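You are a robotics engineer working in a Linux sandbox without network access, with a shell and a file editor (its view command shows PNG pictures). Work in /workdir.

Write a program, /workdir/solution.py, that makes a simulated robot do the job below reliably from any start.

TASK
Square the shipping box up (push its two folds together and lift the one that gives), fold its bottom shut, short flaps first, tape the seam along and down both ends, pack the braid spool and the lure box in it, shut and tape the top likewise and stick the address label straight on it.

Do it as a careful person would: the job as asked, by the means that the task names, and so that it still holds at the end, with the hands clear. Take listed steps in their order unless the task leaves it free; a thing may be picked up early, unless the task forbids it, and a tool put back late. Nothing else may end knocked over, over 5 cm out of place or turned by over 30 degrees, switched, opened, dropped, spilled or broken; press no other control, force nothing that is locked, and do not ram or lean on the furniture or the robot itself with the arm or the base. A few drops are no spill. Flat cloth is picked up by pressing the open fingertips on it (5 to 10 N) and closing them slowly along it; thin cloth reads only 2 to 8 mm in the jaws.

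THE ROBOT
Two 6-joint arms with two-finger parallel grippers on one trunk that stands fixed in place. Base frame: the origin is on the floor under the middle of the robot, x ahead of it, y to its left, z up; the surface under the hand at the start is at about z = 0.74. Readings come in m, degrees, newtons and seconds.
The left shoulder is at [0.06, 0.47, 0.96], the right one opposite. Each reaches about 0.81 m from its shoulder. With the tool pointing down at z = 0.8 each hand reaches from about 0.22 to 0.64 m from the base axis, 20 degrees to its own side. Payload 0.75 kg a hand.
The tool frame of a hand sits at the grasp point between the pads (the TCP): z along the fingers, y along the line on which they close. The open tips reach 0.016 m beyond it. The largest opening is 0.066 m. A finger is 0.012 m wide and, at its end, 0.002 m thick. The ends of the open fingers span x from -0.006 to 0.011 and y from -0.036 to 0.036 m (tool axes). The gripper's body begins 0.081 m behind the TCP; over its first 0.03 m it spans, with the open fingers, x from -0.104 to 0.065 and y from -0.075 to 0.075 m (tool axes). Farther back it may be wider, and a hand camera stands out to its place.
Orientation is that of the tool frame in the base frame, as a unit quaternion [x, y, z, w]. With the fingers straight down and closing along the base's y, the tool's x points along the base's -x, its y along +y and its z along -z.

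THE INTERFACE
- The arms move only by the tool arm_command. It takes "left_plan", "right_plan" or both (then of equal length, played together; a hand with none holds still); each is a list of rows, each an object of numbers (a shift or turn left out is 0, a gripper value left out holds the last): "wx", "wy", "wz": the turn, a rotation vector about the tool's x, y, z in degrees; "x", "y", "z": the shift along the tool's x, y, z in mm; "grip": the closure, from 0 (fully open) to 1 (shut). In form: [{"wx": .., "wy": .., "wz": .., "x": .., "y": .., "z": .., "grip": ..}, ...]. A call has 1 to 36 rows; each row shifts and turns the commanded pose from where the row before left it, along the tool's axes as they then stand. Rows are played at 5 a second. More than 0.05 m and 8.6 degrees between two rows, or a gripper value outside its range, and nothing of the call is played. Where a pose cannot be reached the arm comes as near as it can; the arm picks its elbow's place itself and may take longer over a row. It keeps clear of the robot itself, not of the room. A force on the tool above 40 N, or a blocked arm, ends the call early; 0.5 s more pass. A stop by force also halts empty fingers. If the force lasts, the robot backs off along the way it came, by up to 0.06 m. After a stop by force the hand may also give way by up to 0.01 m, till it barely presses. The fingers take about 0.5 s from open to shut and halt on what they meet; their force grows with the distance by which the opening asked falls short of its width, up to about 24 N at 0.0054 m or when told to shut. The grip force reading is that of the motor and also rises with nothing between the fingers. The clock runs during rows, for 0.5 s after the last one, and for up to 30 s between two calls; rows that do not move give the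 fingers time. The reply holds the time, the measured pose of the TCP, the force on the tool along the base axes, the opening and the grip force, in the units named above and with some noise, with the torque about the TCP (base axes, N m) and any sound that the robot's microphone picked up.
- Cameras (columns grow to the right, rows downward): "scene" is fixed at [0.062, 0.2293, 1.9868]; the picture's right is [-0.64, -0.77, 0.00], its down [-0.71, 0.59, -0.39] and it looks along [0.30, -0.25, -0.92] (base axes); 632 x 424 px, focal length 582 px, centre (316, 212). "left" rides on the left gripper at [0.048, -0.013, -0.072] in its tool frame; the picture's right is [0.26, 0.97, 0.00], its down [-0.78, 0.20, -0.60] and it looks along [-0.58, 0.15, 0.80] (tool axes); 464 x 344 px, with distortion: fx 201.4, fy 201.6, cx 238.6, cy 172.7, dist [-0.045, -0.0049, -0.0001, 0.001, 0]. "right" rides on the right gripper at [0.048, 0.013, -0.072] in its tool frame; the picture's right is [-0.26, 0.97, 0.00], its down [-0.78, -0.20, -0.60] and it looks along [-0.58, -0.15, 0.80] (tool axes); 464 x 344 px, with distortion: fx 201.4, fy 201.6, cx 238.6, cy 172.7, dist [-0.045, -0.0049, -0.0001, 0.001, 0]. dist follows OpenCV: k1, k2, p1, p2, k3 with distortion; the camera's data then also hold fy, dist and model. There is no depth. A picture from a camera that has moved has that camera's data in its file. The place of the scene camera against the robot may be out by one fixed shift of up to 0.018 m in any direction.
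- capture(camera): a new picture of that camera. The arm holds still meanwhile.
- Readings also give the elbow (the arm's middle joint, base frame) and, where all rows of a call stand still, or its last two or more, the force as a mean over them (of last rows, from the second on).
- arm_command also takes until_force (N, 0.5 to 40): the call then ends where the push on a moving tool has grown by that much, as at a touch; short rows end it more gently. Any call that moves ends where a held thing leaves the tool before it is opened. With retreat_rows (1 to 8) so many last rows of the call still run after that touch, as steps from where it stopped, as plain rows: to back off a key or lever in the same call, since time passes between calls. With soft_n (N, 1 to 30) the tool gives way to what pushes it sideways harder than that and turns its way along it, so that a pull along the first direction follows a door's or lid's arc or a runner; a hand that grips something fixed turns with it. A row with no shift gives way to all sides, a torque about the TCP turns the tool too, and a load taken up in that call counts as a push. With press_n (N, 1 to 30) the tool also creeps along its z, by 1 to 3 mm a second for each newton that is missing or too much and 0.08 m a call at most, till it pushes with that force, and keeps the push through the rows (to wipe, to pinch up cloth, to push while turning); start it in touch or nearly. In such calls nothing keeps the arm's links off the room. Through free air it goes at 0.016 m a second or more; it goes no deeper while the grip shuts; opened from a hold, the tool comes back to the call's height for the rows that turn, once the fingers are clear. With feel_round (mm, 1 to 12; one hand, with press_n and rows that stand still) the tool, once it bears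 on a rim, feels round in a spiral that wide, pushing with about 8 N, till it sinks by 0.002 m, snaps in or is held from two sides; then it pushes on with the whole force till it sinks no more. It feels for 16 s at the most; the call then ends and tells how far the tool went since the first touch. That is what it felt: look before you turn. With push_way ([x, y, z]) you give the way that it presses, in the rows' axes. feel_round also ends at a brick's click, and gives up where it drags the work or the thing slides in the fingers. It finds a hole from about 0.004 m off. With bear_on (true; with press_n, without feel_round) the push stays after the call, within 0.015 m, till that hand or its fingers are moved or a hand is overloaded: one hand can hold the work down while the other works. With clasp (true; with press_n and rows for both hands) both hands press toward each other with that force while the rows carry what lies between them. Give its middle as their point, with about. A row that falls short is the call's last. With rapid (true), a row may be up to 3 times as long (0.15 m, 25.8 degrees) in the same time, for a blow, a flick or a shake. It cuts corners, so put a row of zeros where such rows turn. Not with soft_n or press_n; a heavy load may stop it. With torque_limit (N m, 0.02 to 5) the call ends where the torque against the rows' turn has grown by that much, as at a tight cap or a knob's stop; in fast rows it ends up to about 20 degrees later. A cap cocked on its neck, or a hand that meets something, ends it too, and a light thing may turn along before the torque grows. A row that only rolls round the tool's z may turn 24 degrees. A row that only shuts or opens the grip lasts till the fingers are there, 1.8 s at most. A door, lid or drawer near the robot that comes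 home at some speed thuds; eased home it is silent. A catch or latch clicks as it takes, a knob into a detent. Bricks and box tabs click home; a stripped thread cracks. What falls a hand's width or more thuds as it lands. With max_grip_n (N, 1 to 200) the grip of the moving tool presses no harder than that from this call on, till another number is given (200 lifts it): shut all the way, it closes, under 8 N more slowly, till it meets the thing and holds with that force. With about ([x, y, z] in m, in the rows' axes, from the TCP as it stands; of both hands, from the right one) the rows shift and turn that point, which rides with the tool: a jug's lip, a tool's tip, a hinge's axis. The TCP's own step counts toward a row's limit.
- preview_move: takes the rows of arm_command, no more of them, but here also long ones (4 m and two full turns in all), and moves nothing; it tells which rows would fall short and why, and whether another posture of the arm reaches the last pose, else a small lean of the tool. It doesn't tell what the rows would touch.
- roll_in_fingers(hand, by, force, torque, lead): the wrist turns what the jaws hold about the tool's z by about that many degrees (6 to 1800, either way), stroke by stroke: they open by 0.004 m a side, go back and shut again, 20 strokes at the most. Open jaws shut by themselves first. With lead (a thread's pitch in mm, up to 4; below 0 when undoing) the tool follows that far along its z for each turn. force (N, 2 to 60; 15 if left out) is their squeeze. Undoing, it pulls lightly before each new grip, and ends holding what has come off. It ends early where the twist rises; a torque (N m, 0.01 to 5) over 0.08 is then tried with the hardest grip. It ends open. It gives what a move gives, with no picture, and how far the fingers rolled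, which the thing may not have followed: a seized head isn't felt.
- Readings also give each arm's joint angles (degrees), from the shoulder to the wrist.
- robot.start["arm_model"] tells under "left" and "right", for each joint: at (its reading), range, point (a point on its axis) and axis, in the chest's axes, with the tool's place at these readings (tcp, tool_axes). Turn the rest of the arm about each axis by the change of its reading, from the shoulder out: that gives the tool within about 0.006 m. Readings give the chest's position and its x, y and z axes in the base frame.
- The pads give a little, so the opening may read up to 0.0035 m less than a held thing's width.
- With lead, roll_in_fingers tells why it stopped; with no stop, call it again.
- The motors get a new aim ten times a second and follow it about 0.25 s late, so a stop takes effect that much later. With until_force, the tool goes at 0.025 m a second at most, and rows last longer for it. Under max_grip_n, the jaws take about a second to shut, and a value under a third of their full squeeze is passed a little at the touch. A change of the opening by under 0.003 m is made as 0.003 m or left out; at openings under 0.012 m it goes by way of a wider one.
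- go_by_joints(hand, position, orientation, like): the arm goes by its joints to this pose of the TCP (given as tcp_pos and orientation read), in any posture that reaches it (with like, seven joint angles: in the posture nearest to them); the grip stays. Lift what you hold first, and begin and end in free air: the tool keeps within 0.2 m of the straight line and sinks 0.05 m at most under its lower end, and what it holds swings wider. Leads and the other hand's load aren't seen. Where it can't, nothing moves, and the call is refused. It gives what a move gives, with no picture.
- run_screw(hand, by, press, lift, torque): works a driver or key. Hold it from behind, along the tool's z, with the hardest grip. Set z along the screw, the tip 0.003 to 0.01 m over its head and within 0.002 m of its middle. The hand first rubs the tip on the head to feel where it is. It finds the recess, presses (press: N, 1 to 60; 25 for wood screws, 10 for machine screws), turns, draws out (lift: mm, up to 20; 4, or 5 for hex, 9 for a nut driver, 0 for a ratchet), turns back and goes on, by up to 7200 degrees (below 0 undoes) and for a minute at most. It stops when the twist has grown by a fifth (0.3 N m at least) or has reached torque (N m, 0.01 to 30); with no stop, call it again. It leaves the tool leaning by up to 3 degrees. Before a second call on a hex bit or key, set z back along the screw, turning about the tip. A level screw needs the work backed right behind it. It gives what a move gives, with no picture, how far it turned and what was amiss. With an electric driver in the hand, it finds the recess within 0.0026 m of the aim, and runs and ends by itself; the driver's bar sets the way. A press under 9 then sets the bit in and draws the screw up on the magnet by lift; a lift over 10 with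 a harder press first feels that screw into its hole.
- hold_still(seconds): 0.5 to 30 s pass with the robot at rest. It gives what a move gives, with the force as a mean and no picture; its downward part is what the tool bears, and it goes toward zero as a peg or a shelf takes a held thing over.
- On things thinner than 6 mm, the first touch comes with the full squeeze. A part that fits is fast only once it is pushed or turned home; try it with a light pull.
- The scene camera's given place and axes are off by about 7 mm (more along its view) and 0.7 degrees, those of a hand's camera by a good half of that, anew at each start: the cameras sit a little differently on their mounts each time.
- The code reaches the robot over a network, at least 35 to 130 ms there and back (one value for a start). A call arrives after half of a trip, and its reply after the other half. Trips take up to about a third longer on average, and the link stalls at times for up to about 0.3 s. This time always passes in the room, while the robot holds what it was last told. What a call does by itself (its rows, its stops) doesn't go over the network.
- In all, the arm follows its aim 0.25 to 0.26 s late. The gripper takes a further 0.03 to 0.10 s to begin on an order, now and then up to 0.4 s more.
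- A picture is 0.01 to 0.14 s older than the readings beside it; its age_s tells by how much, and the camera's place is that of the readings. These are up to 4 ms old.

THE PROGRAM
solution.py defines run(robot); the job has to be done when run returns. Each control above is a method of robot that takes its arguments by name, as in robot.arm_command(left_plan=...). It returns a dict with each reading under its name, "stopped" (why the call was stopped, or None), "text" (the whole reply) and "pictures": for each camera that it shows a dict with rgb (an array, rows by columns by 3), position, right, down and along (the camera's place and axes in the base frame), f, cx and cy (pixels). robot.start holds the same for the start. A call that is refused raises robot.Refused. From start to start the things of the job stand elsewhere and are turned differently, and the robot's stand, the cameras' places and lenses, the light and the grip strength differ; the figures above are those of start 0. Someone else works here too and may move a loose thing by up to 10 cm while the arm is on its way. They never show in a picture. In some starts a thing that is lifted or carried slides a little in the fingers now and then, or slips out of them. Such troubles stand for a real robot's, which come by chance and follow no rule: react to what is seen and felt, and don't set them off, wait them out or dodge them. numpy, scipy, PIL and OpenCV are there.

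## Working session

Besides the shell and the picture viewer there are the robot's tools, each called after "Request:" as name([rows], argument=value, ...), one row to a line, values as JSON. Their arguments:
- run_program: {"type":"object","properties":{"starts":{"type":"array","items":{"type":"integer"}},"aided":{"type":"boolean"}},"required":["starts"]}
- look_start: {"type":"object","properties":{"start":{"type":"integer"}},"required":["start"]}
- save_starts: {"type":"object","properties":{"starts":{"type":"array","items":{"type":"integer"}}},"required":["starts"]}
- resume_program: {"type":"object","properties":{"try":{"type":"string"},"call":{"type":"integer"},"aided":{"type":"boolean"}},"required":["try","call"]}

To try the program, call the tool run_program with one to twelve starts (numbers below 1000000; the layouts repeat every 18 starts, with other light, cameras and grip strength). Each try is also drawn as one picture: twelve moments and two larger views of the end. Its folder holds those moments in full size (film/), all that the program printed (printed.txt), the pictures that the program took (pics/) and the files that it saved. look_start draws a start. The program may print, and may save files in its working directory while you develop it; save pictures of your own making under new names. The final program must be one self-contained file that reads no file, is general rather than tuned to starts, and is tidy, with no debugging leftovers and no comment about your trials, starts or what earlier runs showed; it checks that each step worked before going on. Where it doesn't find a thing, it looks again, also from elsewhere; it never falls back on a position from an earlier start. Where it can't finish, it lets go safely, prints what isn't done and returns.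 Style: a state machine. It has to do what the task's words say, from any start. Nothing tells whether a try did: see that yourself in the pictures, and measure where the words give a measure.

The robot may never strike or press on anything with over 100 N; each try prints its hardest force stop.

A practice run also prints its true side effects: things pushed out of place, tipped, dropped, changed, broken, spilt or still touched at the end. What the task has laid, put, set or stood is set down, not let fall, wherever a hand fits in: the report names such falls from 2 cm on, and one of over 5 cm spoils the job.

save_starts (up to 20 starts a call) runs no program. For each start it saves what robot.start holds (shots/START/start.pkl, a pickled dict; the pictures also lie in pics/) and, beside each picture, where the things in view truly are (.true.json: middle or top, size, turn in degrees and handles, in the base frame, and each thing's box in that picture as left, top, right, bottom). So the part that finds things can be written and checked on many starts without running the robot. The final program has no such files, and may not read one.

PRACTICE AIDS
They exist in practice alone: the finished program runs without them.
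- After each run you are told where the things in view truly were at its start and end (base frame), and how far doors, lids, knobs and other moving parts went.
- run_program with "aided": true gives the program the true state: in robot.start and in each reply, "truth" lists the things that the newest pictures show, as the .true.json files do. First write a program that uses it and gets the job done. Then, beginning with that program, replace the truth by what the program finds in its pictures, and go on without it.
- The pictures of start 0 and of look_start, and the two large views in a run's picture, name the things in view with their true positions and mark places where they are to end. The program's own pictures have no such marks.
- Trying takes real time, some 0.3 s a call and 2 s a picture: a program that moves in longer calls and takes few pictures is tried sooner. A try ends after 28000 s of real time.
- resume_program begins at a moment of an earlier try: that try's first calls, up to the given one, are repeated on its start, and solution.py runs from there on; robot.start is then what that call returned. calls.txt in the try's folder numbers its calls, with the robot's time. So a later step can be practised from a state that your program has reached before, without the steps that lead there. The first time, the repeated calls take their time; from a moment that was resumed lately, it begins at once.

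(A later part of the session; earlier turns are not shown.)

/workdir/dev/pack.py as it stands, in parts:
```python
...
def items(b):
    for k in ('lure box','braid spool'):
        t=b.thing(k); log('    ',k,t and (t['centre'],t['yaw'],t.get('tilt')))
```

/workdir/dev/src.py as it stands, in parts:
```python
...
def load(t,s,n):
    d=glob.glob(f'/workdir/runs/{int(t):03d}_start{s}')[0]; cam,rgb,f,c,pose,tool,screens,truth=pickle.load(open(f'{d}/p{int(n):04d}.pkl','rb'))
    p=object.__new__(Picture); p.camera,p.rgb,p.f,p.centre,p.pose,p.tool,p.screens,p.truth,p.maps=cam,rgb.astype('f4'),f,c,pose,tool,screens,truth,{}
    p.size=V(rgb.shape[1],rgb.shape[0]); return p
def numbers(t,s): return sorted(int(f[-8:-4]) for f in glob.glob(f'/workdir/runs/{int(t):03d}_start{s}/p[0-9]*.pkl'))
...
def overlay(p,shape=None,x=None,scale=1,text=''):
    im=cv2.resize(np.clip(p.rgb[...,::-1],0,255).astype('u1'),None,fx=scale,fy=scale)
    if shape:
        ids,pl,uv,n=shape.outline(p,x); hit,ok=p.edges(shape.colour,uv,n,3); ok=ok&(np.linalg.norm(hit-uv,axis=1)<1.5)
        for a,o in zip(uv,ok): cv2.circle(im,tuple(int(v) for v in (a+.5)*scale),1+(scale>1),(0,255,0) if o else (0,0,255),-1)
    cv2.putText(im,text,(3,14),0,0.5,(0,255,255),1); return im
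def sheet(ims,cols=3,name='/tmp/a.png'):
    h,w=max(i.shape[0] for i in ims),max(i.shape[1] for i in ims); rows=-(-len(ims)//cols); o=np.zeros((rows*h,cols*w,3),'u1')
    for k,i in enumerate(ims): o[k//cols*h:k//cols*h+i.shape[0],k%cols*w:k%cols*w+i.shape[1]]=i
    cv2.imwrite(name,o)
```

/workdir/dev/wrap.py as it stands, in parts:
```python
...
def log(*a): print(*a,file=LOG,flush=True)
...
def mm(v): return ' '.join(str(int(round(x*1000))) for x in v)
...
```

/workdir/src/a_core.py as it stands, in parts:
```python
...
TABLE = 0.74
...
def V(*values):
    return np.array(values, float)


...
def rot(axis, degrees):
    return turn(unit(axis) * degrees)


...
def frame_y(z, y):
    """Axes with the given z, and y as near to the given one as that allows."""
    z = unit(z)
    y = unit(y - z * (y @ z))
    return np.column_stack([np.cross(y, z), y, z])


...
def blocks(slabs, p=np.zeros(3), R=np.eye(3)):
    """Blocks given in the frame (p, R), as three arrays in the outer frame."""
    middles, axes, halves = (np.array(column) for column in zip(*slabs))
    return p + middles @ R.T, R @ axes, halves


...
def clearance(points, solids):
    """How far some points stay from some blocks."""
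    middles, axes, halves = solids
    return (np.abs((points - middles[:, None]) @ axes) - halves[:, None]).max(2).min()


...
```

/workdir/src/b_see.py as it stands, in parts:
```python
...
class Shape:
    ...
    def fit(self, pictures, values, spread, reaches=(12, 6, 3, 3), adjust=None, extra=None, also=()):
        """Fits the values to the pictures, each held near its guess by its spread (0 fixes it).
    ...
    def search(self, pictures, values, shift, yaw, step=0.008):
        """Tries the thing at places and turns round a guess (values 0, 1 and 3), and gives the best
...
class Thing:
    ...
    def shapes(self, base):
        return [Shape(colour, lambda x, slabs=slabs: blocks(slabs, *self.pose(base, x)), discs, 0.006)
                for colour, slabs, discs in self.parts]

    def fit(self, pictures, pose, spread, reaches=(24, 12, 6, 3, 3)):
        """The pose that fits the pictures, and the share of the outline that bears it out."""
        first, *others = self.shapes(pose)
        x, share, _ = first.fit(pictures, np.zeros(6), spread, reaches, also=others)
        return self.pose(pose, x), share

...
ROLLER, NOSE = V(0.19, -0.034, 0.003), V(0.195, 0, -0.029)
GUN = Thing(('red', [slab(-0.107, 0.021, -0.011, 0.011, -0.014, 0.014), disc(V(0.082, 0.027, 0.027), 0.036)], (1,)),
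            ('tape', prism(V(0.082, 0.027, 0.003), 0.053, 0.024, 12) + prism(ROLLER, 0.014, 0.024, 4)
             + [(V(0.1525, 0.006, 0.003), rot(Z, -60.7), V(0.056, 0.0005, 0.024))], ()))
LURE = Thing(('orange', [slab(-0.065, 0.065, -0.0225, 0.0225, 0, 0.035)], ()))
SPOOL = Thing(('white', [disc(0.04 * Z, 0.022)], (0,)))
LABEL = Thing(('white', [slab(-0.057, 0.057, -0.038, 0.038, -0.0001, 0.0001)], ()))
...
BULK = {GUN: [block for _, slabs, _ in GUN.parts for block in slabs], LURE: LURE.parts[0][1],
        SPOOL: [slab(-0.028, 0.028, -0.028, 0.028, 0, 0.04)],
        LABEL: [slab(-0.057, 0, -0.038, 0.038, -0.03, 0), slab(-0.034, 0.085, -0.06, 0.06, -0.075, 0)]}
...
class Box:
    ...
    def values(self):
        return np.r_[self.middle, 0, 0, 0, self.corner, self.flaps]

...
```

```bash
cd /workdir; grep -n "^def \|^class \|    def " src/b_see.py; sed -n '/^class Thing/,$p' src/b_see.py | head -130
```

```text
5:class Picture:
8:    def __init__(self, camera, data, tint=None):
12:            def lens(fy):
24:    def grey_tint(rgb):
34:    def colour(self, name):
49:    def sample(self, image, pixels):
57:    def depth(self, points):
60:    def project(self, points):
64:    def inside(self, pixels):
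67:    def hits(self, pixels, solids):
78:    def shows(self, points):
83:    def hidden(self):
91:    def edges(self, colour, pixels, normals, reach):
105:class Shape:
109:    def __init__(self, colour, build, discs=(), pitch=0.012):
112:    def edge_points(self, solids):
133:    def points(solids, ids, places):
136:    def outline(self, picture, values, whole=False):
150:        def free(distance):
159:    def fit(self, pictures, values, spread, reaches=(12, 6, 3, 3), adjust=None, extra=None, also=()):
169:        def unpack(z):
176:        def residuals(z):
203:    def evidence(self, pictures, values):
212:    def search(self, pictures, values, shift, yaw, step=0.008):
241:class Thing:
244:    def __init__(self, *parts):
248:    def pose(base, x):
251:    def shapes(self, base):
255:    def fit(self, pictures, pose, spread, reaches=(24, 12, 6, 3, 3)):
261:    def refit(self, pictures, pose):
264:    def find(self, pictures, middle, shift, yaw):
273:def prism(middle, radius, half_height, n):
279:def disc(middle, radius):
300:def obstacles(pictures, *things):
311:class Box:
318:    def __init__(self, middle, axes, corner=90.0, flaps=np.zeros(8)):
321:    def values(self):
324:    def changed(self, x):
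329:    def opened(self, corner):
335:    def moved(self, middle, axes=None, corner=None):
338:    def toward(self, other, part):
342:    def way_to(self, other, shift=0.012, angle=3.0):
347:    def near(self, other, shift, angle):
350:    def shape(self):
353:    def side(self):
357:    def panels(self):
373:    def yaw(self):
376:    def rim(self):
380:    def on_front(self, x, y, z=0.0):
384:    def on_back(self, x, y, z=0.0):
389:def tape_shown(pictures, rim, along, down):
403:class Eyes:
410:    def __init__(self, body):
414:    def take(self, *cameras):
430:    def place(picture, error):
439:    def fingertips(self, pictures):
451:    def calibrate(self, pictures, box):
457:        def adjust(x):
461:        def tip_residuals(_):
class Thing:
    """A rigid thing, given as parts of one colour each: (colour, blocks, which of them are discs)."""

    def __init__(self, *parts):
        self.parts = parts

    @staticmethod
    def pose(base, x):
        return base[0] + base[1] @ x[:3], base[1] @ turn(Z * x[3]) @ turn((x[4], x[5], 0))

    def shapes(self, base):
        return [Shape(colour, lambda x, slabs=slabs: blocks(slabs, *self.pose(base, x)), discs, 0.006)
                for colour, slabs, discs in self.parts]

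    def fit(self, pictures, pose, spread, reaches=(24, 12, 6, 3, 3)):
        """The pose that fits the pictures, and the share of the outline that bears it out."""
        first, *others = self.shapes(pose)
        x, share, _ = first.fit(pictures, np.zeros(6), spread, reaches, also=others)
        return self.pose(pose, x), share

    def refit(self, pictures, pose):
        return self.fit(pictures, pose, (0.01, 0.01, 0, 5, 0, 0))

    def find(self, pictures, middle, shift, yaw):
        """Seeks the thing as it lies, round a place and within so many degrees."""
        origin = np.zeros(3), np.eye(3)
        x, contrast = self.shapes(origin)[0].search(pictures, np.r_[middle, 0, 0, 0], shift, yaw,
                                                    0.008 if yaw else 0.005)
        pose, share = self.refit(pictures, self.pose(origin, x))
        return pose, share * min(contrast / 0.35, 1)


def prism(middle, radius, half_height, n):
    """Blocks that together make a cylinder."""
    return [(middle, rot(Z, angle), V(radius * cosd(60 / n), radius * sind(90 / n), half_height))
            for angle in np.arange(n) * 180 / n]


def disc(middle, radius):
    return middle, np.eye(3), V(radius, radius, 0)


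# The tape gun's frame sits in its handle where that is gripped: x to the nose, z up as it lies.
ROLLER, NOSE = V(0.19, -0.034, 0.003), V(0.195, 0, -0.029)
GUN = Thing(('red', [slab(-0.107, 0.021, -0.011, 0.011, -0.014, 0.014), disc(V(0.082, 0.027, 0.027), 0.036)], (1,)),
            ('tape', prism(V(0.082, 0.027, 0.003), 0.053, 0.024, 12) + prism(ROLLER, 0.014, 0.024, 4)
             + [(V(0.1525, 0.006, 0.003), rot(Z, -60.7), V(0.056, 0.0005, 0.024))], ()))
LURE = Thing(('orange', [slab(-0.065, 0.065, -0.0225, 0.0225, 0, 0.035)], ()))
SPOOL = Thing(('white', [disc(0.04 * Z, 0.022)], (0,)))
LABEL = Thing(('white', [slab(-0.057, 0.057, -0.038, 0.038, -0.0001, 0.0001)], ()))

# Each thing is sought round a place, within a distance and a turn, and hands keep clear of its bulk.
REGION = {GUN: (V(0.43, -0.49, 0.769), 0.22, 50), LURE: (V(0.38, 0.16, TABLE), 0.25, 90),
          SPOOL: (V(0.38, 0.16, TABLE), 0.25, 0), LABEL: (V(0.57, 0.15, 0.815), 0.2, 40)}
BULK = {GUN: [block for _, slabs, _ in GUN.parts for block in slabs], LURE: LURE.parts[0][1],
        SPOOL: [slab(-0.028, 0.028, -0.028, 0.028, 0, 0.04)],
        LABEL: [slab(-0.057, 0, -0.038, 0.038, -0.03, 0), slab(-0.034, 0.085, -0.06, 0.06, -0.075, 0)]}


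def obstacles(pictures, *things):
    """Groups of blocks round those of the things that the pictures show."""
    found = {thing: thing.find(pictures, *REGION[thing]) for thing in things}
    return [blocks(BULK[thing], *pose) for thing, (pose, share) in found.items() if share > 0.4]


FLAT = np.eye(3)
STANDING = np.column_stack([-Z, X, -Y])
FRONT, FAR, BACK, NEAR = range(4)


class Box:
    """The shipping box: the middle of its walls, its axes, its corner angle and its flaps' angles.

    The first four flaps are those of the end that is worked on. Its x runs from that end to the
    other, its y along the front wall, its z toward the back wall.
    """

    def __init__(self, middle, axes, corner=90.0, flaps=np.zeros(8)):
        self.middle, self.axes, self.corner, self.flaps = np.array(middle, float), axes, corner, np.array(flaps, float)

    def values(self):
        return np.r_[self.middle, 0, 0, 0, self.corner, self.flaps]

    def changed(self, x):
        box = Box(x[:3], turn((x[4], x[5], 0)) @ rot(Z, x[3]) @ self.axes, x[6], x[7:15])
        box.middle[2] += self.axes[2] @ (box.side() - self.side()) / 2
        return box

    def opened(self, corner):
        """The box with another corner angle and its front wall where it is."""
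        box = self.moved(self.middle, corner=corner)
        box.middle += self.on_front(0, 0) - box.on_front(0, 0)
        return box

    def moved(self, middle, axes=None, corner=None):
        return Box(middle, self.axes if axes is None else axes, corner or self.corner, self.flaps)

    def toward(self, other, part):
        middle, axes = blend((self.middle, self.axes), (other.middle, other.axes), part)
        return self.moved(middle, axes, self.corner + (other.corner - self.corner) * part)

    def way_to(self, other, shift=0.012, angle=3.0):
        n = max(steps_between((self.middle, self.axes), (other.middle, other.axes), shift, angle),
                math.ceil(abs(other.corner - self.corner) / angle))
        return [self.toward(other, k / n) for k in range(1, n + 1)]

    def near(self, other, shift, angle):
        return steps_between((self.middle, self.axes), (other.middle, other.axes), shift, angle) == 1

    def shape(self):
        return Shape('card', lambda x: self.changed(x).panels())

    def side(self):
        """From the front wall to the back wall, in the box's axes."""
        return 0.17 * V(0, -cosd(self.corner), sind(self.corner))

    def panels(self):
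        a, d = V(0, -0.12, 0) - self.side() / 2, V(0, 0.12, 0) - self.side() / 2
        ring, slabs = [a, d, -a, -d, a], []
        for wall in range(4):
            length = (0.24, 0.17)[wall % 2]
            along = (ring[wall + 1] - ring[wall]) / length
            inward = V(0, -along[2], along[1])
            middle = (ring[wall] + ring[wall + 1]) / 2 - 0.002 * inward
            slabs.append((middle, np.array([X, along, inward]).T, (0.0505, length / 2, 0.002)))
            for end, up in ((0, -X), (4, X)):
                c, s = cosd(self.flaps[end + wall]), sind(self.flaps[end + wall])
                out = c * up + s * inward
                slabs.append((middle + (0.051, 0.047)[wall % 2] * up + 0.0425 * out,
                              np.array([out, along, c * inward - s * up]).T, (0.0425, length / 2 - 0.003, 0.002)))
```

```bash
cd /workdir/dev; cat src.py | head -60; cat > psi.py <<'E'
from src import *
import re,pickle
t=int(sys.argv[1])
for d in sorted(glob.glob(f'/workdir/runs/{t:03d}_start*')):
    s=d.split('start')[1]; H=pickle.load(open(d+'/hist.pkl','rb')); state=None; out=[]
    for l in open(d+'/log.txt'):
        if l.startswith('=='):
            state=l.split()[1]; n0=int(l.split()[6])
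            if state=='finish_tape':
                held=pickle.loads(H[n0][1])[2]['held']; out.append(f'| {math.degrees(math.acos(held[1][2,0]))-psi:.0f}:')
        m=re.search(r'psi (\S+)',l)
        if m: psi=float(m[1])
        if 'cap right' in l and state in('finish_tape','return_gun'):
            P=[load(t,s,int(l.split()[0][1:]))]; p,R=P[0].tool
            (o,G),sh=GUN.fit(P,(p+R@held[0],R@held[1]),(0.002,0.001,0.0005,5,0.3,2),(30,16,8,4,3))
            h=frame_y(R.T@G[:,2]*V(1,0,1),-Y)
            dz=(R@held[1]).T@(o+G@ROLLER-p-R@(held[0]+held[1]@ROLLER))
            out.append(f'{math.degrees(math.acos(h[2,0]))-psi:.0f}({psi:.0f},{dz[2]*1000:.0f})')
    print(s,*out[:16])
E
python3 psi.py 111
```

```text
import glob,pickle,time,sys,json
exec(''.join(open(f).read() for f in sorted(glob.glob('/workdir/src/[a-z]_*.py'))))
np.set_printoptions(suppress=True,linewidth=200)
class Fake:
    """replays one reading and picture"""
    def __init__(s,rd): s.start=rd
    def capture(s,camera): return dict(s.rd,text='',pictures={camera:s.pic})
def replay(data,body=None,eyes=None):
    f=Fake(data[0][2]); body=body or Body(f); body.robot=f; eyes=eyes or Eyes(body); pics=[]
    for cam,p,rd,*_ in data: f.rd,f.pic=rd,p; pics+=eyes.take(cam)
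    return body,eyes,pics
def show(pic,shape,x,name,scale=1,reach=3):
    im=cv2.resize(np.clip(pic.rgb[...,::-1],0,255).astype('u1'),None,fx=scale,fy=scale)
    ids,pl,uv,n=shape.outline(pic,x); hit,ok=pic.edges(shape.colour,uv,n,reach); ok=ok&(np.linalg.norm(hit-uv,axis=1)<1.5)
    for a,o in zip(uv,ok): cv2.circle(im,tuple(int(v) for v in (a+.5)*scale),1+(scale>1),(0,255,0) if o else (0,0,255),-1)
    cv2.imwrite(name,im)
def load(t,s,n):
    d=glob.glob(f'/workdir/runs/{int(t):03d}_start{s}')[0]; cam,rgb,f,c,pose,tool,screens,truth=pickle.load(open(f'{d}/p{int(n):04d}.pkl','rb'))
    p=object.__new__(Picture); p.camera,p.rgb,p.f,p.centre,p.pose,p.tool,p.screens,p.truth,p.maps=cam,rgb.astype('f4'),f,c,pose,tool,screens,truth,{}
    p.size=V(rgb.shape[1],rgb.shape[0]); return p
def numbers(t,s): return sorted(int(f[-8:-4]) for f in glob.glob(f'/workdir/runs/{int(t):03d}_start{s}/p[0-9]*.pkl'))
_w=open('/workdir/dev/wrap.py').read(); exec(_w[_w.index('class D:'):_w.index('_call=Body.call')])
def truth_box(p):
    D.truth=p.truth; b=true_box()
    if b: b.flaps=np.nan_to_num(b.flaps)
    return b
def overlay(p,shape=None,x=None,scale=1,text=''):
    im=cv2.resize(np.clip(p.rgb[...,::-1],0,255).astype('u1'),None,fx=scale,fy=scale)
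    if shape:
        ids,pl,uv,n=shape.outline(p,x); hit,ok=p.edges(shape.colour,uv,n,3); ok=ok&(np.linalg.norm(hit-uv,axis=1)<1.5)
        for a,o in zip(uv,ok): cv2.circle(im,tuple(int(v) for v in (a+.5)*scale),1+(scale>1),(0,255,0) if o else (0,0,255),-1)
    cv2.putText(im,text,(3,14),0,0.5,(0,255,255),1); return im
def sheet(ims,cols=3,name='/tmp/a.png'):
    h,w=max(i.shape[0] for i in ims),max(i.shape[1] for i in ims); rows=-(-len(ims)//cols); o=np.zeros((rows*h,cols*w,3),'u1')
    for k,i in enumerate(ims): o[k//cols*h:k//cols*h+i.shape[0],k%cols*w:k%cols*w+i.shape[1]]=i
    cv2.imwrite(name,o)
38 | -1: -3(43,-6) -4(43,-11) -1(43,0) | -1: -4(43,-12) -2(43,-3) -1(43,0)
39 | 0: 1(40,-1) -0(41,-1) 1(41,1)
42 | -1: -0(39,2) -0(39,0) -1(33,-21) -1(41,6) -1(42,8) -0(41,7) -0(41,7) 0(42,12)
49 | -1: -0(42,-3) -2(43,-3) 0(42,0) | 1: 1(45,4) -3(45,-9) -1(45,-3) | 0: -1(42,-7) -2(43,-6) 1(42,0)
50 | -0: 0(37,0) -0(37,0) -1(37,-3) | 0: 0(40,0) 2(39,3) 1(39,-2) | 2: 1(40,0) 3(39,3) -0(40,-3) | -0: -0(39,-4) -1(39,-4) -1(40,-3)
52 | -0: -0(40,-1) -0(40,-1) 0(41,4) | 0: -2(43,-8) -3(43,-10) 0(43,-0)
53 | -0: -1(43,2) -1(43,1) -3(43,-8) | 0: -1(42,-2) -0(41,-2) -1(42,0)
54 19(20,-7) | 1: -1(43,-6) 2(43,3) 2(43,2) | 0: 1(43,2) 2(43,7) -1(45,3) | 1: 1(42,-2) 2(42,4) 1(42,0)
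58 | 1: -1(42,-1) -1(42,-1) 2(41,4) | -1: 0(41,2) 0(41,0) -1(41,-2)
61
65
66 | 1: -1(38,-7) -1(38,-5) -3(39,-12) | 0: -0(40,-5) -1(40,-6) -4(40,-16) | 1: -1(39,-5) -1(39,-7) -3(40,-11) | 0: -1(38,-5) -1(38,-4) -3(39,-9)
```

```bash
cd /workdir; g(){ awk -v lo=$2 -v hi=$3 '/^#/{n=substr($1,2)+0} n>=lo&&n<=hi' runs/111_start$1/log.txt | grep GUN | sed -E 's/ t[0-9]+ \|r//; s/\|\|.*//' ; }; g 54 550 564; echo; g 66 327 341; echo; g 52 508 521
```

```text
#550 235 35 1030 e 1 -1 2 F 1 -9 -1 w21.9 g25 GUN 16 3 -5 psi 43 de 2 Q -115 2 15 tilt 42 off 0
#551 201 62 1001 e -3 0 -2 F 2 -10 -4 w21.9 g24 GUN 16 4 -5 psi 44 de 0 Q -135 -3 3 tilt 50 off -2
#552 179 79 971 e 0 -1 0 F 2 -10 -4 w21.8 g25 GUN 16 4 -6 psi 45 de -0 Q -145 -6 -8 tilt 58 off -3
#553 173 85 943 e 5 -3 2 F 2 -11 -2 w21.9 g25 GUN 16 5 -6 psi 45 de -1 Q -138 -8 -18 tilt 65 off -4
#555 173 88 939 e 5 -3 5 F 0 -9 -4 w21.9 g25 GUN 15 5 -6 psi 47 de -2 Q -138 -11 -17 tilt 66 off -5
#556 173 89 940 e 4 -2 6 F -3 2 -3 w21.9 g25 GUN 15 5 -7 psi 48 de -2 Q -139 -13 -16 tilt 66 off -6
#557 179 88 939 e 7 -3 5 F -3 2 -4 w22.4 g25 GUN 14 5 -7 psi 51 de -4 Q -140 -22 -21 tilt 64 off -10
#558 185 88 941 e 11 -4 6 F -1 -9 -3 w23.0 g25 GUN 14 6 -8 psi 53 de -7 Q -142 -25 -25 tilt 62 off -12
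#559 187 88 940 e 11 -5 6 F -3 -8 -2 w23.0 g25 GUN 14 6 -8 psi 54 de -7 Q -143 -28 -28 tilt 61 off -13
#560 191 89 941 e 12 -5 6 F -3 -9 -2 w23.3 g25 GUN 14 7 -8 psi 57 de -8 Q -143 -33 -27 tilt 61 off -16
#561 194 91 931 e 14 -5 6 F -2 -9 -1 w23.3 g25 GUN 13 7 -9 psi 59 de -8 Q -146 -38 -37 tilt 60 off -19
#562 194 91 920 e 14 -6 7 F -3 -7 0 w23.3 g25 GUN 13 7 -9 psi 59 de -8 Q -146 -39 -46 tilt 61 off -19
#563 195 92 910 e 14 -6 7 F -3 -7 -1 w23.3 g25 GUN 13 7 -9 psi 60 de -8 Q -146 -38 -56 tilt 61 off -19
#564 196 92 904 e 14 -6 7 F -3 -8 -0 w23.3 g25 GUN 13 7 -9 psi 60 de -8

#327 192 42 1109 e -3 -2 1 F 1 -8 -3 w21.7 g32 GUN 11 0 -4 psi 38 de 0 Q -121 6 14 tilt 41 off 1
#328 159 68 1081 e -5 -2 -2 F 3 -11 -6 w21.7 g32 GUN 11 0 -4 psi 38 de 0 Q -137 6 5 tilt 51 off 0 
#329 134 84 1055 e -4 -2 0 F 3 -13 -6 w21.7 g31 GUN 10 -1 -4 psi 38 de 0 Q -148 8 -1 tilt 59 off 1
#330 131 89 1027 e 4 -5 3 F 2 -6 -4 w21.7 g32 GUN 10 0 -4 psi 39 de 0 Q -139 4 -10 tilt 66 off -1
#332 130 90 1021 e 4 -5 3 F 1 -11 -5 w21.7 g31 GUN 10 -1 -4 psi 38 de -1 Q -137 6 -9 tilt 67 off -0
#333 130 91 1021 e 2 -5 3 F -0 -6 -4 w21.7 g31 GUN 11 -1 -4 psi 38 de -1 Q -137 6 -9 tilt 67 off -0
#334 132 92 1023 e 1 -5 4 F 0 -11 -5 w21.7 g32 GUN 10 -1 -4 psi 39 de -1 Q -136 8 -8 tilt 67 off -0
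#335 134 94 1022 e 1 -5 4 F -1 -9 -4 w21.8 g32 GUN 10 -1 -4 psi 38 de -1 Q -136 14 -10 tilt 67 off 0
#336 137 94 1023 e 1 -5 4 F -3 -6 -2 w21.8 g32 GUN 10 -1 -4 psi 39 de -2 Q -136 13 -11 tilt 66 off -0
#337 138 95 1022 e 1 -5 4 F -4 -7 -3 w21.8 g32 GUN 11 -1 -4 psi 39 de -3 Q -136 14 -14 tilt 66 off -0
#338 142 98 1015 e 3 -4 6 F -5 0 -2 w21.8 g32 GUN 10 -1 -4 psi 39 de -3 Q -136 18 -23 tilt 65 off -1
#339 142 97 1002 e 3 -6 5 F -5 4 -1 w22.0 g32 GUN 11 -2 -4 psi 39 de -3 Q -136 19 -35 tilt 65 off -1 
#340 142 97 992 e 3 -6 5 F -5 4 -1 w22.0 g32 GUN 10 -1 -4 psi 39 de -3 Q -136 20 -46 tilt 65 off -1
#341 142 98 985 e 3 -6 4 F -4 1 -2 w22.0 g32 GUN 11 -1 -4 psi 39 de -4 Q -136 20 -53 tilt 65 off -1

#509 228 24 1020 e 7 2 -2 F 1 -6 2 w22.0 g20 GUN 12 2 -8 psi 43 de 2 Q -103 1 15 tilt 44 off -0
#510 198 49 997 e 8 2 1 F 1 -8 1 w22.0 g20 GUN 13 1 -9 psi 43 de 3 Q -113 5 15 tilt 55 off -0
#511 170 64 972 e 6 2 2 F 2 -7 0 w22.4 g20 GUN 13 2 -9 psi 42 de 3 Q -124 6 14 tilt 64 off 1
#512 158 69 935 e 6 0 -4 F 0 -7 -1 w22.0 g19 GUN 13 1 -8 psi 43 de -2 Q -137 -3 -22 tilt 64 off -1 
#514 159 74 931 e 6 0 -2 F -0 -7 -3 w22.7 g20 GUN 12 1 -9 psi 44 de -4 Q -139 -5 -23 tilt 65 off -3
#515 166 75 933 e 10 -1 -1 F -1 -8 -1 w23.3 g20 GUN 13 2 -9 psi 49 de -7 Q -140 -15 -28 tilt 63 off -8
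#516 168 75 932 e 10 -1 -1 F -2 -3 -2 w23.5 g20 GUN 13 2 -10 psi 50 de -8 Q -141 -18 -30 tilt 62 off -9
#517 171 75 933 e 11 -2 -1 F -3 -6 -2 w24.0 g20 GUN 12 3 -10 psi 51 de -9 Q -142 -21 -33 tilt 61 off -10
#518 174 77 922 e 13 -2 -1 F -2 -5 -3 w24.0 g20 GUN 12 3 -10 psi 52 de -9 Q -142 -20 -45 tilt 60 off -11
#519 175 77 922 e 11 -2 -2 F -4 -5 -2 w24.0 g20 GUN 12 2 -10 psi 52 de -9 Q -143 -20 -45 tilt 60 off -12
#520 178 78 912 e 14 -3 -1 F -3 -7 -2 w24.4 g20 GUN 11 3 -11 psi 55 de -11 Q -146 -27 -57 tilt 59 off -14
#521 180 79 902 e 15 -3 -1 F -3 -6 -0 w24.6 g20 GUN 11 3 -11 psi 55 de -11
```

```bash
cd /workdir; awk -v lo=308 -v hi=358 '/^#/{n=substr($1,2)+0} n>=lo&&n<=hi' runs/111_start39/log.txt | grep -v " cap " | sed -E 's/ t[0-9]+ \|/ |/; s/ F [-0-9]* [-0-9]* [-0-9]*//g; s/\|\|.*//; s/ at call.*//' | cut -c1-130 | head -48; F=1 C=220 dev/R 111 39 139 144;  F=1 C=220 dev/R 111 49 483 490
```

```text
#308 |l 361 54 981 e 3 1 1 w65.6 g0 |r 359 -234 958 e -2 0 -2 w65.9 g0
== place_box end 1
#309 |l 284 95 1023 e 2 1 1 w65.6 g0 |r 318 -230 1090 e -4 -1 0 w65.9 g0
      fit card share 0.89
      fit card share 0.89
      seen 359 -87 793 yaw 0 up -1.00 c92 [1 0 1 -1 90 90 90 90] ERR 1 -2 1 [ 0.  -0.  -0.2] c0
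      TAPE missing -60 0 False
#313 |r 299 -522 1079 e -1 -2 -1 w65.9 g0 
== pick_item end 1
#314 |l 362 244 1018 e 1 0 1 w65.6 g0 
      fit orange share 1.00
      thing 286 71 740 -91
      fit white share 0.89
      thing 521 85 815 0
      fit white share 0.89
      thing 385 107 740 0
#317 |l 285 50 969 e 0 0 0 w65.6 g0 
#318 |l 287 49 845 e 2 -1 1 w65.6 g0
#319 |l 284 50 844 e -1 0 0 w65.6 g0
      fit orange share 0.29
      thing 284 71 740 -93
#321 |l 284 49 968 e -1 0 -1 w65.6 g0
== pick_item end 1
#322 |l 300 342 1018 e -1 -1 1 w65.6 g0 
      fit orange share 1.00
      thing 285 70 740 89
      fit white share 0.94
      thing 521 85 815 0
      fit white share 0.88
      thing 385 108 740 0
#325 |l 285 51 969 e 0 0 1 w65.6 g0 
#326 |l 285 51 844 e 0 1 1 w65.6 g0
      fit orange share 0.28
      thing 284 70 740 86
#328 |l 282 49 967 e -2 -2 0 w65.6 g0
== pick_item end 1
#329 |l 339 142 1017 e -1 -1 0 w65.6 g0 
      fit orange share 0.82
      thing 285 71 740 89
      fit white share 0.86
      thing 521 85 815 -1
      fit white share 0.88
      thing 385 107 740 0
#332 |l 284 51 967 e -1 0 -1 w65.6 g0 
#333 |l 285 51 844 e 0 0 1 w65.6 g0
      fit orange share 0.28
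      thing 284 71 740 86
#335 |l 284 50 968 e -2 -1 0 w65.6 g0
      seen 381 -98 876 y-40 c85 [-5 0 3 0 0 0 0 0]
== fold_short_flaps end 0
#140 |l 263 1 1053 e 1 0 1 F 1 -0 4 w0.0 |r 500 -199 1053 e 2 0 1 F 7 2 4 w0.0 LIMr -1 || 380 -97 890 y-38 up -0.99 c91 [-1 0 -1 -0 1 -1 -0 0]
      seen 381 -100 876 y-39 c85 [-5 0 3 0 0 0 0 0]
#142 |l 263 0 994 e 1 -2 2 F 0 -0 2 w0.0 |r 500 -201 990 e 1 -2 -2 F 14 5 2 w0.0 LIMr 1
#143 |l 324 -63 976 e 26 -34 93 F 2 -6 5 w0.0 |r 470 -169 961 e 8 -1 78 F -4 -4 1 w0.0 || 402 -118 890 y-31 up -0.99 c85 [-12 74 -5 64 1 -1 1 -10]
    !! stopped in row 28 (right hand): the force on the tool passed its limit at 43 N (the readings are from after the stop); the commanded pose is now the m []
   TROUBLE in fold_short_flaps
== recover end 0
#144 |l 303 -39 1137 e -5 2 14 F -4 10 -6 w0.0 |r 470 -178 1119 e -2 1 10 F -11 -5 -7 w0.0 LIMl 0 LIMr 3 || 395 -114 876 y-30 c84 [-11 37 -3 32 1 -1 1 -0]
#483 |r 462 -537 914 e 2 1 2 F 1 0 -1 w22.0 Q 418 -235 -56 tilt 34 off 31
#484 |r 462 -538 894 e 2 0 1 F 0 0 2 w22.0 GUN 14 1 -4 psi 46 de -1
#485 |r 461 -538 893 e 2 0 0 F 1 0 2 w22.0 GUN 14 1 -4 psi 46 de -1
#486 |r 406 -553 762 e 3 -1 4 F -2 1 14 w22.0 GUN -1 -1 -7 psi 90 de 1
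#487 |r 405 -546 760 e 2 6 2 F 1 1 0 w48.5
    !! stopped in row 2 (right hand): the force on the tool passed its limit at 40 N (the readings are from after the stop); the commanded pose is now the me []
   TROUBLE in return_gun
== recover end 1
#488 |r 407 -555 915 e 2 -8 5 F -1 0 -4 w38.0
#489 |l 301 420 1050 e 0 1 0 F 4 -1 2
#490 |r 407 -555 915 e 0 -1 0 F -0 1 -3 w38.0
== return_gun end 1
```

```bash
cd /workdir/dev; cat > /tmp/z.py <<'E'
from src import *
ims=[]
for n in (315,320):
    p=load(111,39,n); pose=(V(.286,.071,.74),rot(Z,-91)); ims.append(overlay(p,LURE.shapes(pose)[0],np.zeros(6),1,str(n)))
sheet(ims,2)
E
cp /tmp/z.py z.py; python3 z.py; cd ..; sed -n '/    def colour/,/    def sample/p;/    def outline/,/    def evidence/p' src/b_see.py; C=220 dev/R 111 39 129 139
```

```text
    def colour(self, name):
        """How much each pixel is of a colour, from 0 to 1."""
        if name not in self.maps:
            r, g, b = cv2.split(self.rgb)
            warm, red = (r - b) / (r + b + 14), (r - g) / (r + g + 14)
            self.maps[name] = np.clip({
                'warm': lambda: warm,
                'card': lambda: warm / 0.2 * (r > g),
                'orange': lambda: np.minimum((red - 0.08) / 0.1, (g - b) / (np.abs(r - b) + 10) * 8 - 0.5),
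                'tape': lambda: np.minimum((warm - 0.27) / 0.2, (g - b) / (np.abs(r - b) + 10) * 8 - 1),
                'red': lambda: np.minimum(red / 0.25, 2 - (g - b) / (np.abs(r - b) + 10) * 7),
                'white': lambda: np.minimum(np.minimum(b, r) / 200, 1.15 - warm / 0.18),
            }[name](), 0, 1).astype('f4')
        return self.maps[name]

    def sample(self, image, pixels):
    def outline(self, picture, values, whole=False):
        """The points of the outline that a picture shows (or all), with their pixels and outward normals."""
        solids = self.build(values)
        ids, places, ways = self.edge_points(solids)
        points = self.points(solids, ids, places)
        keep = picture.depth(points) > 0.05 if whole else picture.shows(points)
        ids, places, ways = ids[keep], places[keep], ways[keep]
        pixels = picture.project(self.points(solids, ids, places))
        along = picture.project(self.points(solids, ids, places + 1e-4 * ways)) - pixels
        normals = along[:, ::-1] * V(1, -1) / (np.linalg.norm(along, axis=1, keepdims=True) + 1e-12)
        round_ = np.isin(ids, self.discs)
        inward = picture.project(self.points(solids, ids, places * 0.9)) - pixels
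        flat = tuple(np.delete(column, self.discs, 0) for column in solids)

        def free(distance):
            if not len(flat[0]):
                return np.ones(len(ids), bool)
            return np.isinf(picture.hits(pixels + distance * normals, flat))
        ahead, behind = free(0.05), free(-0.05)
        normals[np.where(round_, (inward * normals).sum(1) > 0, behind)] *= -1
        keep = free(2) & free(5) & (round_ | ((ahead != behind) & ~free(-2) & ~free(-4)))
        return ids[keep], places[keep], pixels[keep], normals[keep]

    def fit(self, pictures, values, spread, reaches=(12, 6, 3, 3), adjust=None, extra=None, also=()):
        """Fits the values to the pictures, each held near its guess by its spread (0 fixes it).

        `adjust` sets the pictures' poses from the values, `extra` adds residuals in pixels, and
        `also` names shapes of other colours that share the values.
        Gives the values, the share of the outline that lies on an edge, and the values' spreads.
        """
        guess, spread = np.array(values, float), np.array(spread, float)
        free, z = np.flatnonzero(spread), np.zeros(np.count_nonzero(spread))

        def unpack(z):
            x = guess.copy()
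            x[free] += z * spread[free]
            if adjust:
                adjust(x)
            return x

        def residuals(z):
            x = unpack(z)
            solids = {shape: shape.build(x) for shape in (self, *also)}
            parts = [((picture.project(self.points(solids[shape], ids, places)) - found) * normals).sum(1)
                     for shape, picture, ids, places, found, normals in matches]
            return np.concatenate(parts + ([extra(x)] if extra else []))

        for reach in reaches:
            x, matches, total = unpack(z), [], 0
            for shape, picture in itertools.product((self, *also), pictures):
                ids, places, pixels, normals = shape.outline(picture, x)
                found, clear = picture.edges(shape.colour, pixels, normals, reach)
                matches.append((shape, picture, ids[clear], places[clear], found[clear], normals[clear]))
                total += len(ids)
            r = residuals(z)
            J = np.column_stack([(residuals(z + 1e-3 * e) - r) / 1e-3 for e in np.eye(len(z))])
            z0 = z
            for _ in range(5):
                now = r + J @ (z - z0)
                weights = 1 / (1 + (now / (reach / 4)) ** 2) / (0.6 + reach / 8) ** 2
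                information = J.T @ (J * weights[:, None]) + np.eye(len(z))
                z = z - np.linalg.solve(information, J.T @ (weights * now) + z)
        share = np.count_nonzero(np.abs(residuals(z)) < 1.5) / max(total, 20)
        left = np.zeros(len(guess))
        left[free] = spread[free] * np.sqrt(np.diag(np.linalg.inv(information)))
        return unpack(z), share, left

    def evidence(self, pictures, values):
#129 |l 374 -15 1016 e -1 -3 -8 w2.9
== open_box end 0
#130 |l 311 7 1021 e 38 13 -5 w2.6 |r 469 -240 1038 e -38 -7 1 w2.6 LIMl 2 || 383 -111 912 y-18 c116 [-10 0 -11 -0 1 -1 0 1]
#131 |l 284 -3 1021 e 11 3 -5 w2.6 |r 502 -229 1039 e -5 5 1 w2.9 || 386 -111 912 y-17 c135 [-9 0 -10 -0 1 -1 0 1]
#132 || 387 -111 912 y-17 c135 [-9 0 -10 -0 1 -1 0 1]
#133 |l 382 10 1007 e -1 -5 20 w2.9 |r 399 -244 1008 e 2 1 10 w3.2 LIMl 1 || 375 -104 890 y-34 up -0.99 c91 [-13 0 -8 -0 2 -1 -0 10]
#134 |l 384 14 998 e 1 0 11 w39.7 |r 398 -244 1001 e 1 1 2 w39.0 || 381 -101 890 y-37 up -0.99 c92 [-1 0 -1 -0 2 -1 -0 0]
#135 |l 386 29 1019 e -4 4 -22 w40.0 |r 391 -255 1054 e 0 -1 1 w39.0 LIMl -3 || 382 -99 892 y-37 up -0.99 c92 [-1 0 -1 -0 1 -1 -0 0]
== check_square end 0
#136 |l 314 69 1103 e 2 -1 -2 w39.7 |r 351 -253 1174 e -1 0 1 w39.0 LIMl -3 || 380 -97 890 y-38 up -0.99 c91 [-1 0 -1 -0 1 ? -0 0]
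      seen 381 -98 876 y-40 c85 [-5 0 3 0 0 0 0 0]
== fold_short_flaps end 0
```

View /tmp/a.png

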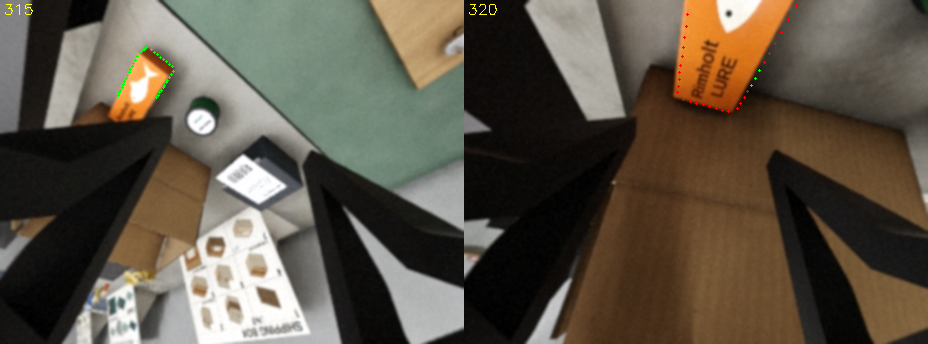

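```bash
cd /workdir/dev; cat plan.py | head -20; cat > z.py <<'E'
from src import *
L=pickle.load(open('lay.pkl','rb'))
print(type(L), list(L.items())[0] if isinstance(L,dict) else L[0])
for t,s in ((111,39),(111,42)):
  last={}
  for n in numbers(t,s):
    p=load(t,s,n)
    for x in p.truth or []:
        if x['name'] in('lure box','braid spool','red tape gun'):
            c=V(*x['centre'])
            if x['name'] not in last or np.linalg.norm(c-last[x['name']])>0.012 and c[2]<0.8 : print(s,n,x['name'],mm(c),round(x['yaw'])); last[x['name']]=c
E
python3 z.py | cut -c1-500 | head -30
```

```text
from src import *
L=pickle.load(open('lay.pkl','rb'))
from multiprocessing import Pool
def one(k):
    d=L[k]; b=d['shipping box']; R=rot(Z,b['yaw']+90); box=Box(V(*b['centre'][:2],FLAT_Z)-0.085*R[:,1],R,2)
    S={}
    g=d['red tape gun']; G=rot(Z,g['yaw'])
    S['lure']=blocks(BULK[LURE],V(*d['lure box']['centre'][:2],TABLE),rot(Z,d['lure box']['yaw']))
    S['spool']=blocks(BULK[SPOOL],V(*d['braid spool']['centre'][:2],TABLE))
    S['label']=blocks(BULK[LABEL],V(*d['address label']['centre']),rot(Z,d['address label']['yaw']+90))
    S['gun']=blocks(BULK[GUN],V(*g['handles'][0])+G@V(.043,0,0),G); S['trunk']=TRUNK
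    t=time.time(); goal=push_place(box,joined(*S.values()),0.012); t=time.time()-t
    P={'foot':goal.middle+PUSH_ROOM@goal.axes.T,'l':hand_points(fold_push('left',goal,.025)),'r':hand_points(fold_push('right',goal,.025)),'end':hand_points(fold_push('left',pushed_open(slid(goal,94),94),.008))}
    out=[f'{p}-{s} {1000*clearance(P[p],S[s]):.0f}' for p in P for s in S if clearance(P[p],S[s])<0.012]
    return f"{k}: {np.round(box.middle[:2],3)} {b['yaw']+90:.0f} -> {np.round(goal.middle[:2],3)} {heading(goal.axes[:,0]):.0f} lean {math.degrees(math.acos(-fold_push('left',goal)[1][2,2])):.0f} endreach {1000*(REACH-stretch('left',fold_push('left',pushed_open(slid(goal,94),94)))):.0f} t{t:.1f} "+', '.join(out)
with Pool(6) as p: print('\n'.join(p.map(one,sorted(L))))
<class 'dict'> (0, {'shipping box': {'name': 'shipping box', 'centre': [0.4, -0.09, 0.742], 'size': [0.24, 0.101, 0.004], 'yaw': -90.0, 'tilt': 0, 'foot_top_z': [0.74, 0.743]}, 'braid spool': {'name': 'braid spool', 'centre': [0.358, 0.067, 0.76], 'size': [0.056, 0.056, 0.04], 'yaw': -87.0, 'tilt': 0, 'foot_top_z': [0.74, 0.78]}, 'lure box': {'name': 'lure box', 'centre': [0.29, 0.14, 0.757], 'size': [0.13, 0.045, 0.035], 'yaw': -87.0, 'tilt': 0, 'foot_top_z': [0.74, 0.775]}, 'address label': {'
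39 4 braid spool 383 111 760 -95
39 4 lure box 283 71 757 96
39 4 red tape gun 414 -541 769 10
42 4 braid spool 303 189 760 84
42 4 lure box 405 120 757 -109
42 4 red tape gun 428 -533 769 -1
42 370 lure box 420 182 757 -122
42 402 lure box 411 -83 765 -92
42 426 braid spool 365 -120 764 85
42 436 braid spool 371 -136 764 49
42 436 lure box 436 -138 765 -126
42 661 red tape gun 444 -559 769 0
42 694 lure box 445 -124 765 -128
42 702 red tape gun 434 -536 769 -2
```

```bash
cd /workdir/dev; cat > z.py <<'E'
from src import *
L=pickle.load(open('lay.pkl','rb'))
P=np.array([(x,y,0.01) for x in np.linspace(-.122,.122,13) for y in np.linspace(-.087,.087,9)])
for k in sorted(L):
    d=L[k]; S={}
    S['lure']=blocks(BULK[LURE],V(*d['lure box']['centre'][:2],TABLE),rot(Z,d['lure box']['yaw']))
    S['spool']=blocks(BULK[SPOOL],V(*d['braid spool']['centre'][:2],TABLE))
    S['label']=blocks(BULK[LABEL],V(*d['address label']['centre']),rot(Z,d['address label']['yaw']+90))
    W=V(.39,-.115,TABLE)+P@rot(Z,-35).T; K=V(.36,-.09,TABLE)+P
    print(k,'box',mm(d['shipping box']['centre'][:2]),'lure',mm(d['lure box']['centre'][:2]),round(d['lure box']['yaw']),'spool',mm(d['braid spool']['centre'][:2]),'work',*[round(1000*clearance(W,s)) for s in S.values()],'pack',*[round(1000*clearance(K,s)) for s in S.values()])
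E
python3 z.py; cd ..; C=200 dev/R 111 42 345 374 | cut -c1-150
```

```text
0 box 400 -90 lure 290 140 -87 spool 358 67 work 51 13 96 pack 75 42 83
1 box 384 -11 lure 342 328 112 spool 436 177 work 214 123 227 pack 203 152 194
2 box 400 -90 lure 254 204 94 spool 418 152 work 118 98 96 pack 140 127 83
3 box 400 -140 lure 283 71 96 spool 383 111 work 15 57 63 pack 8 86 33
4 box 450 -90 lure 389 234 -20 spool 410 85 work 189 42 113 pack 168 60 83
5 box 385 -166 lure 338 146 -33 spool 399 40 work 77 9 98 pack 69 15 57
6 box 329 -102 lure 405 120 -109 spool 303 188 work 45 134 121 pack 46 163 110
7 box 400 -90 lure 249 200 90 spool 394 173 work 109 119 96 pack 138 148 83
8 box 450 -140 lure 363 125 -11 spool 464 36 work 79 29 85 pack 80 11 54
9 box 342 -52 lure 300 275 68 spool 404 209 work 151 155 133 pack 163 184 121
10 box 379 -121 lure 349 106 -4 spool 368 204 work 58 150 94 pack 77 179 68
11 box 450 -140 lure 323 164 -91 spool 493 155 work 72 112 85 pack 100 130 54
12 box 401 -121 lure 528 182 -97 spool 388 63 work 127 20 155 pack 124 38 153
13 box 459 -132 lure 316 144 75 spool 429 101 work 43 58 70 pack 66 76 38
14 box 380 -106 lure 360 125 -87 spool 457 135 work 33 89 123 pack 60 110 85
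15 box 433 -47 lure 340 194 -90 spool 493 196 work 103 142 162 pack 132 171 121
16 box 463 -74 lure 329 174 -110 spool 438 170 work 70 116 120 pack 86 145 101
17 box 447 -120 lure 399 208 146 spool 433 94 work 161 51 122 pack 117 69 79
#345 |l 397 103 986 e 3 3 -3 w44.0 L 408 120 976 y-109 t1
== place_item end 1
#346 |l 410 -17 989 e 1 1 1 w44.0 L 416 0 976 y-91 t11
      seen 294 -87 793 y-29 c92 [3 -3 -7 -1 90 90 90 90]
== put_item_back end 1
#349 |l 398 102 985 e 3 2 -4 w44.0
#350 |l 396 103 769 e 2 3 -1 w44.0 || 366 -91 793 y-0 c92 [1 1 ? -1 90 90 90 90]
#351 |l 395 103 767 e 1 3 -3
#352 |l 397 103 986 e 3 3 -4 || 366 -91 792 y-0 c92 [1 1 -4 -1 90 90 ? 90]
== place_box end 1
#353 |l 217 97 1021 e 2 0 0 |r 255 -225 1091 e -1 0 0 || 366 -90 792 y-0 c92 [1 1 -4 -1 90 90 90 90]
      seen 365 -87 793 y0 c93 [3 -3 -3 -2 90 90 90 90]
      TAPE missing -60 0 False
#357 |r 298 -522 1082 e -2 -2 2 || 366 -91 792 y-0 c92 [1 1 -4 -1 90 90 ? 90]
== pick_item end 1
#358 |l 302 345 1018 e 2 1 1 L 406 121 757 y-108 t0 || 
      thing 404 125 740 72
      thing 546 169 815 -5
      thing 301 194 740 0
#361 |l 398 102 970 e 1 0 0 || 366 -91 792 y-0 c92 [1 1 -4 -1 90 90 ? 90]
#362 |l 397 102 844 e 0 -1 -1
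      thing 403 123 740 72
#364 |l 397 100 814 e 1 0 0 L 411 129 757 y-109 t0
#365 |l 397 100 769 e 1 -1 -1 L 433 172 757 y-109 t0
#366 |l 394 101 766 e -2 0 -3 w0.3 L 420 182 757 y-122 t0
#367 |l 394 101 766 e -2 0 -3
#368 |l 397 101 987 e 1 1 -2
== place_box end 1
#369 |l 290 98 1022 e 3 0 0 |r 326 -224 1092 e -1 1 1
      seen 366 -87 793 y0 c92 [3 -2 -3 -1 90 90 90 90]
      TAPE missing -60 0 False
#373 |r 298 -520 1081 e -2 0 1
== pick_item end 1
#374 |l 344 145 1017 e 4 2 0
```

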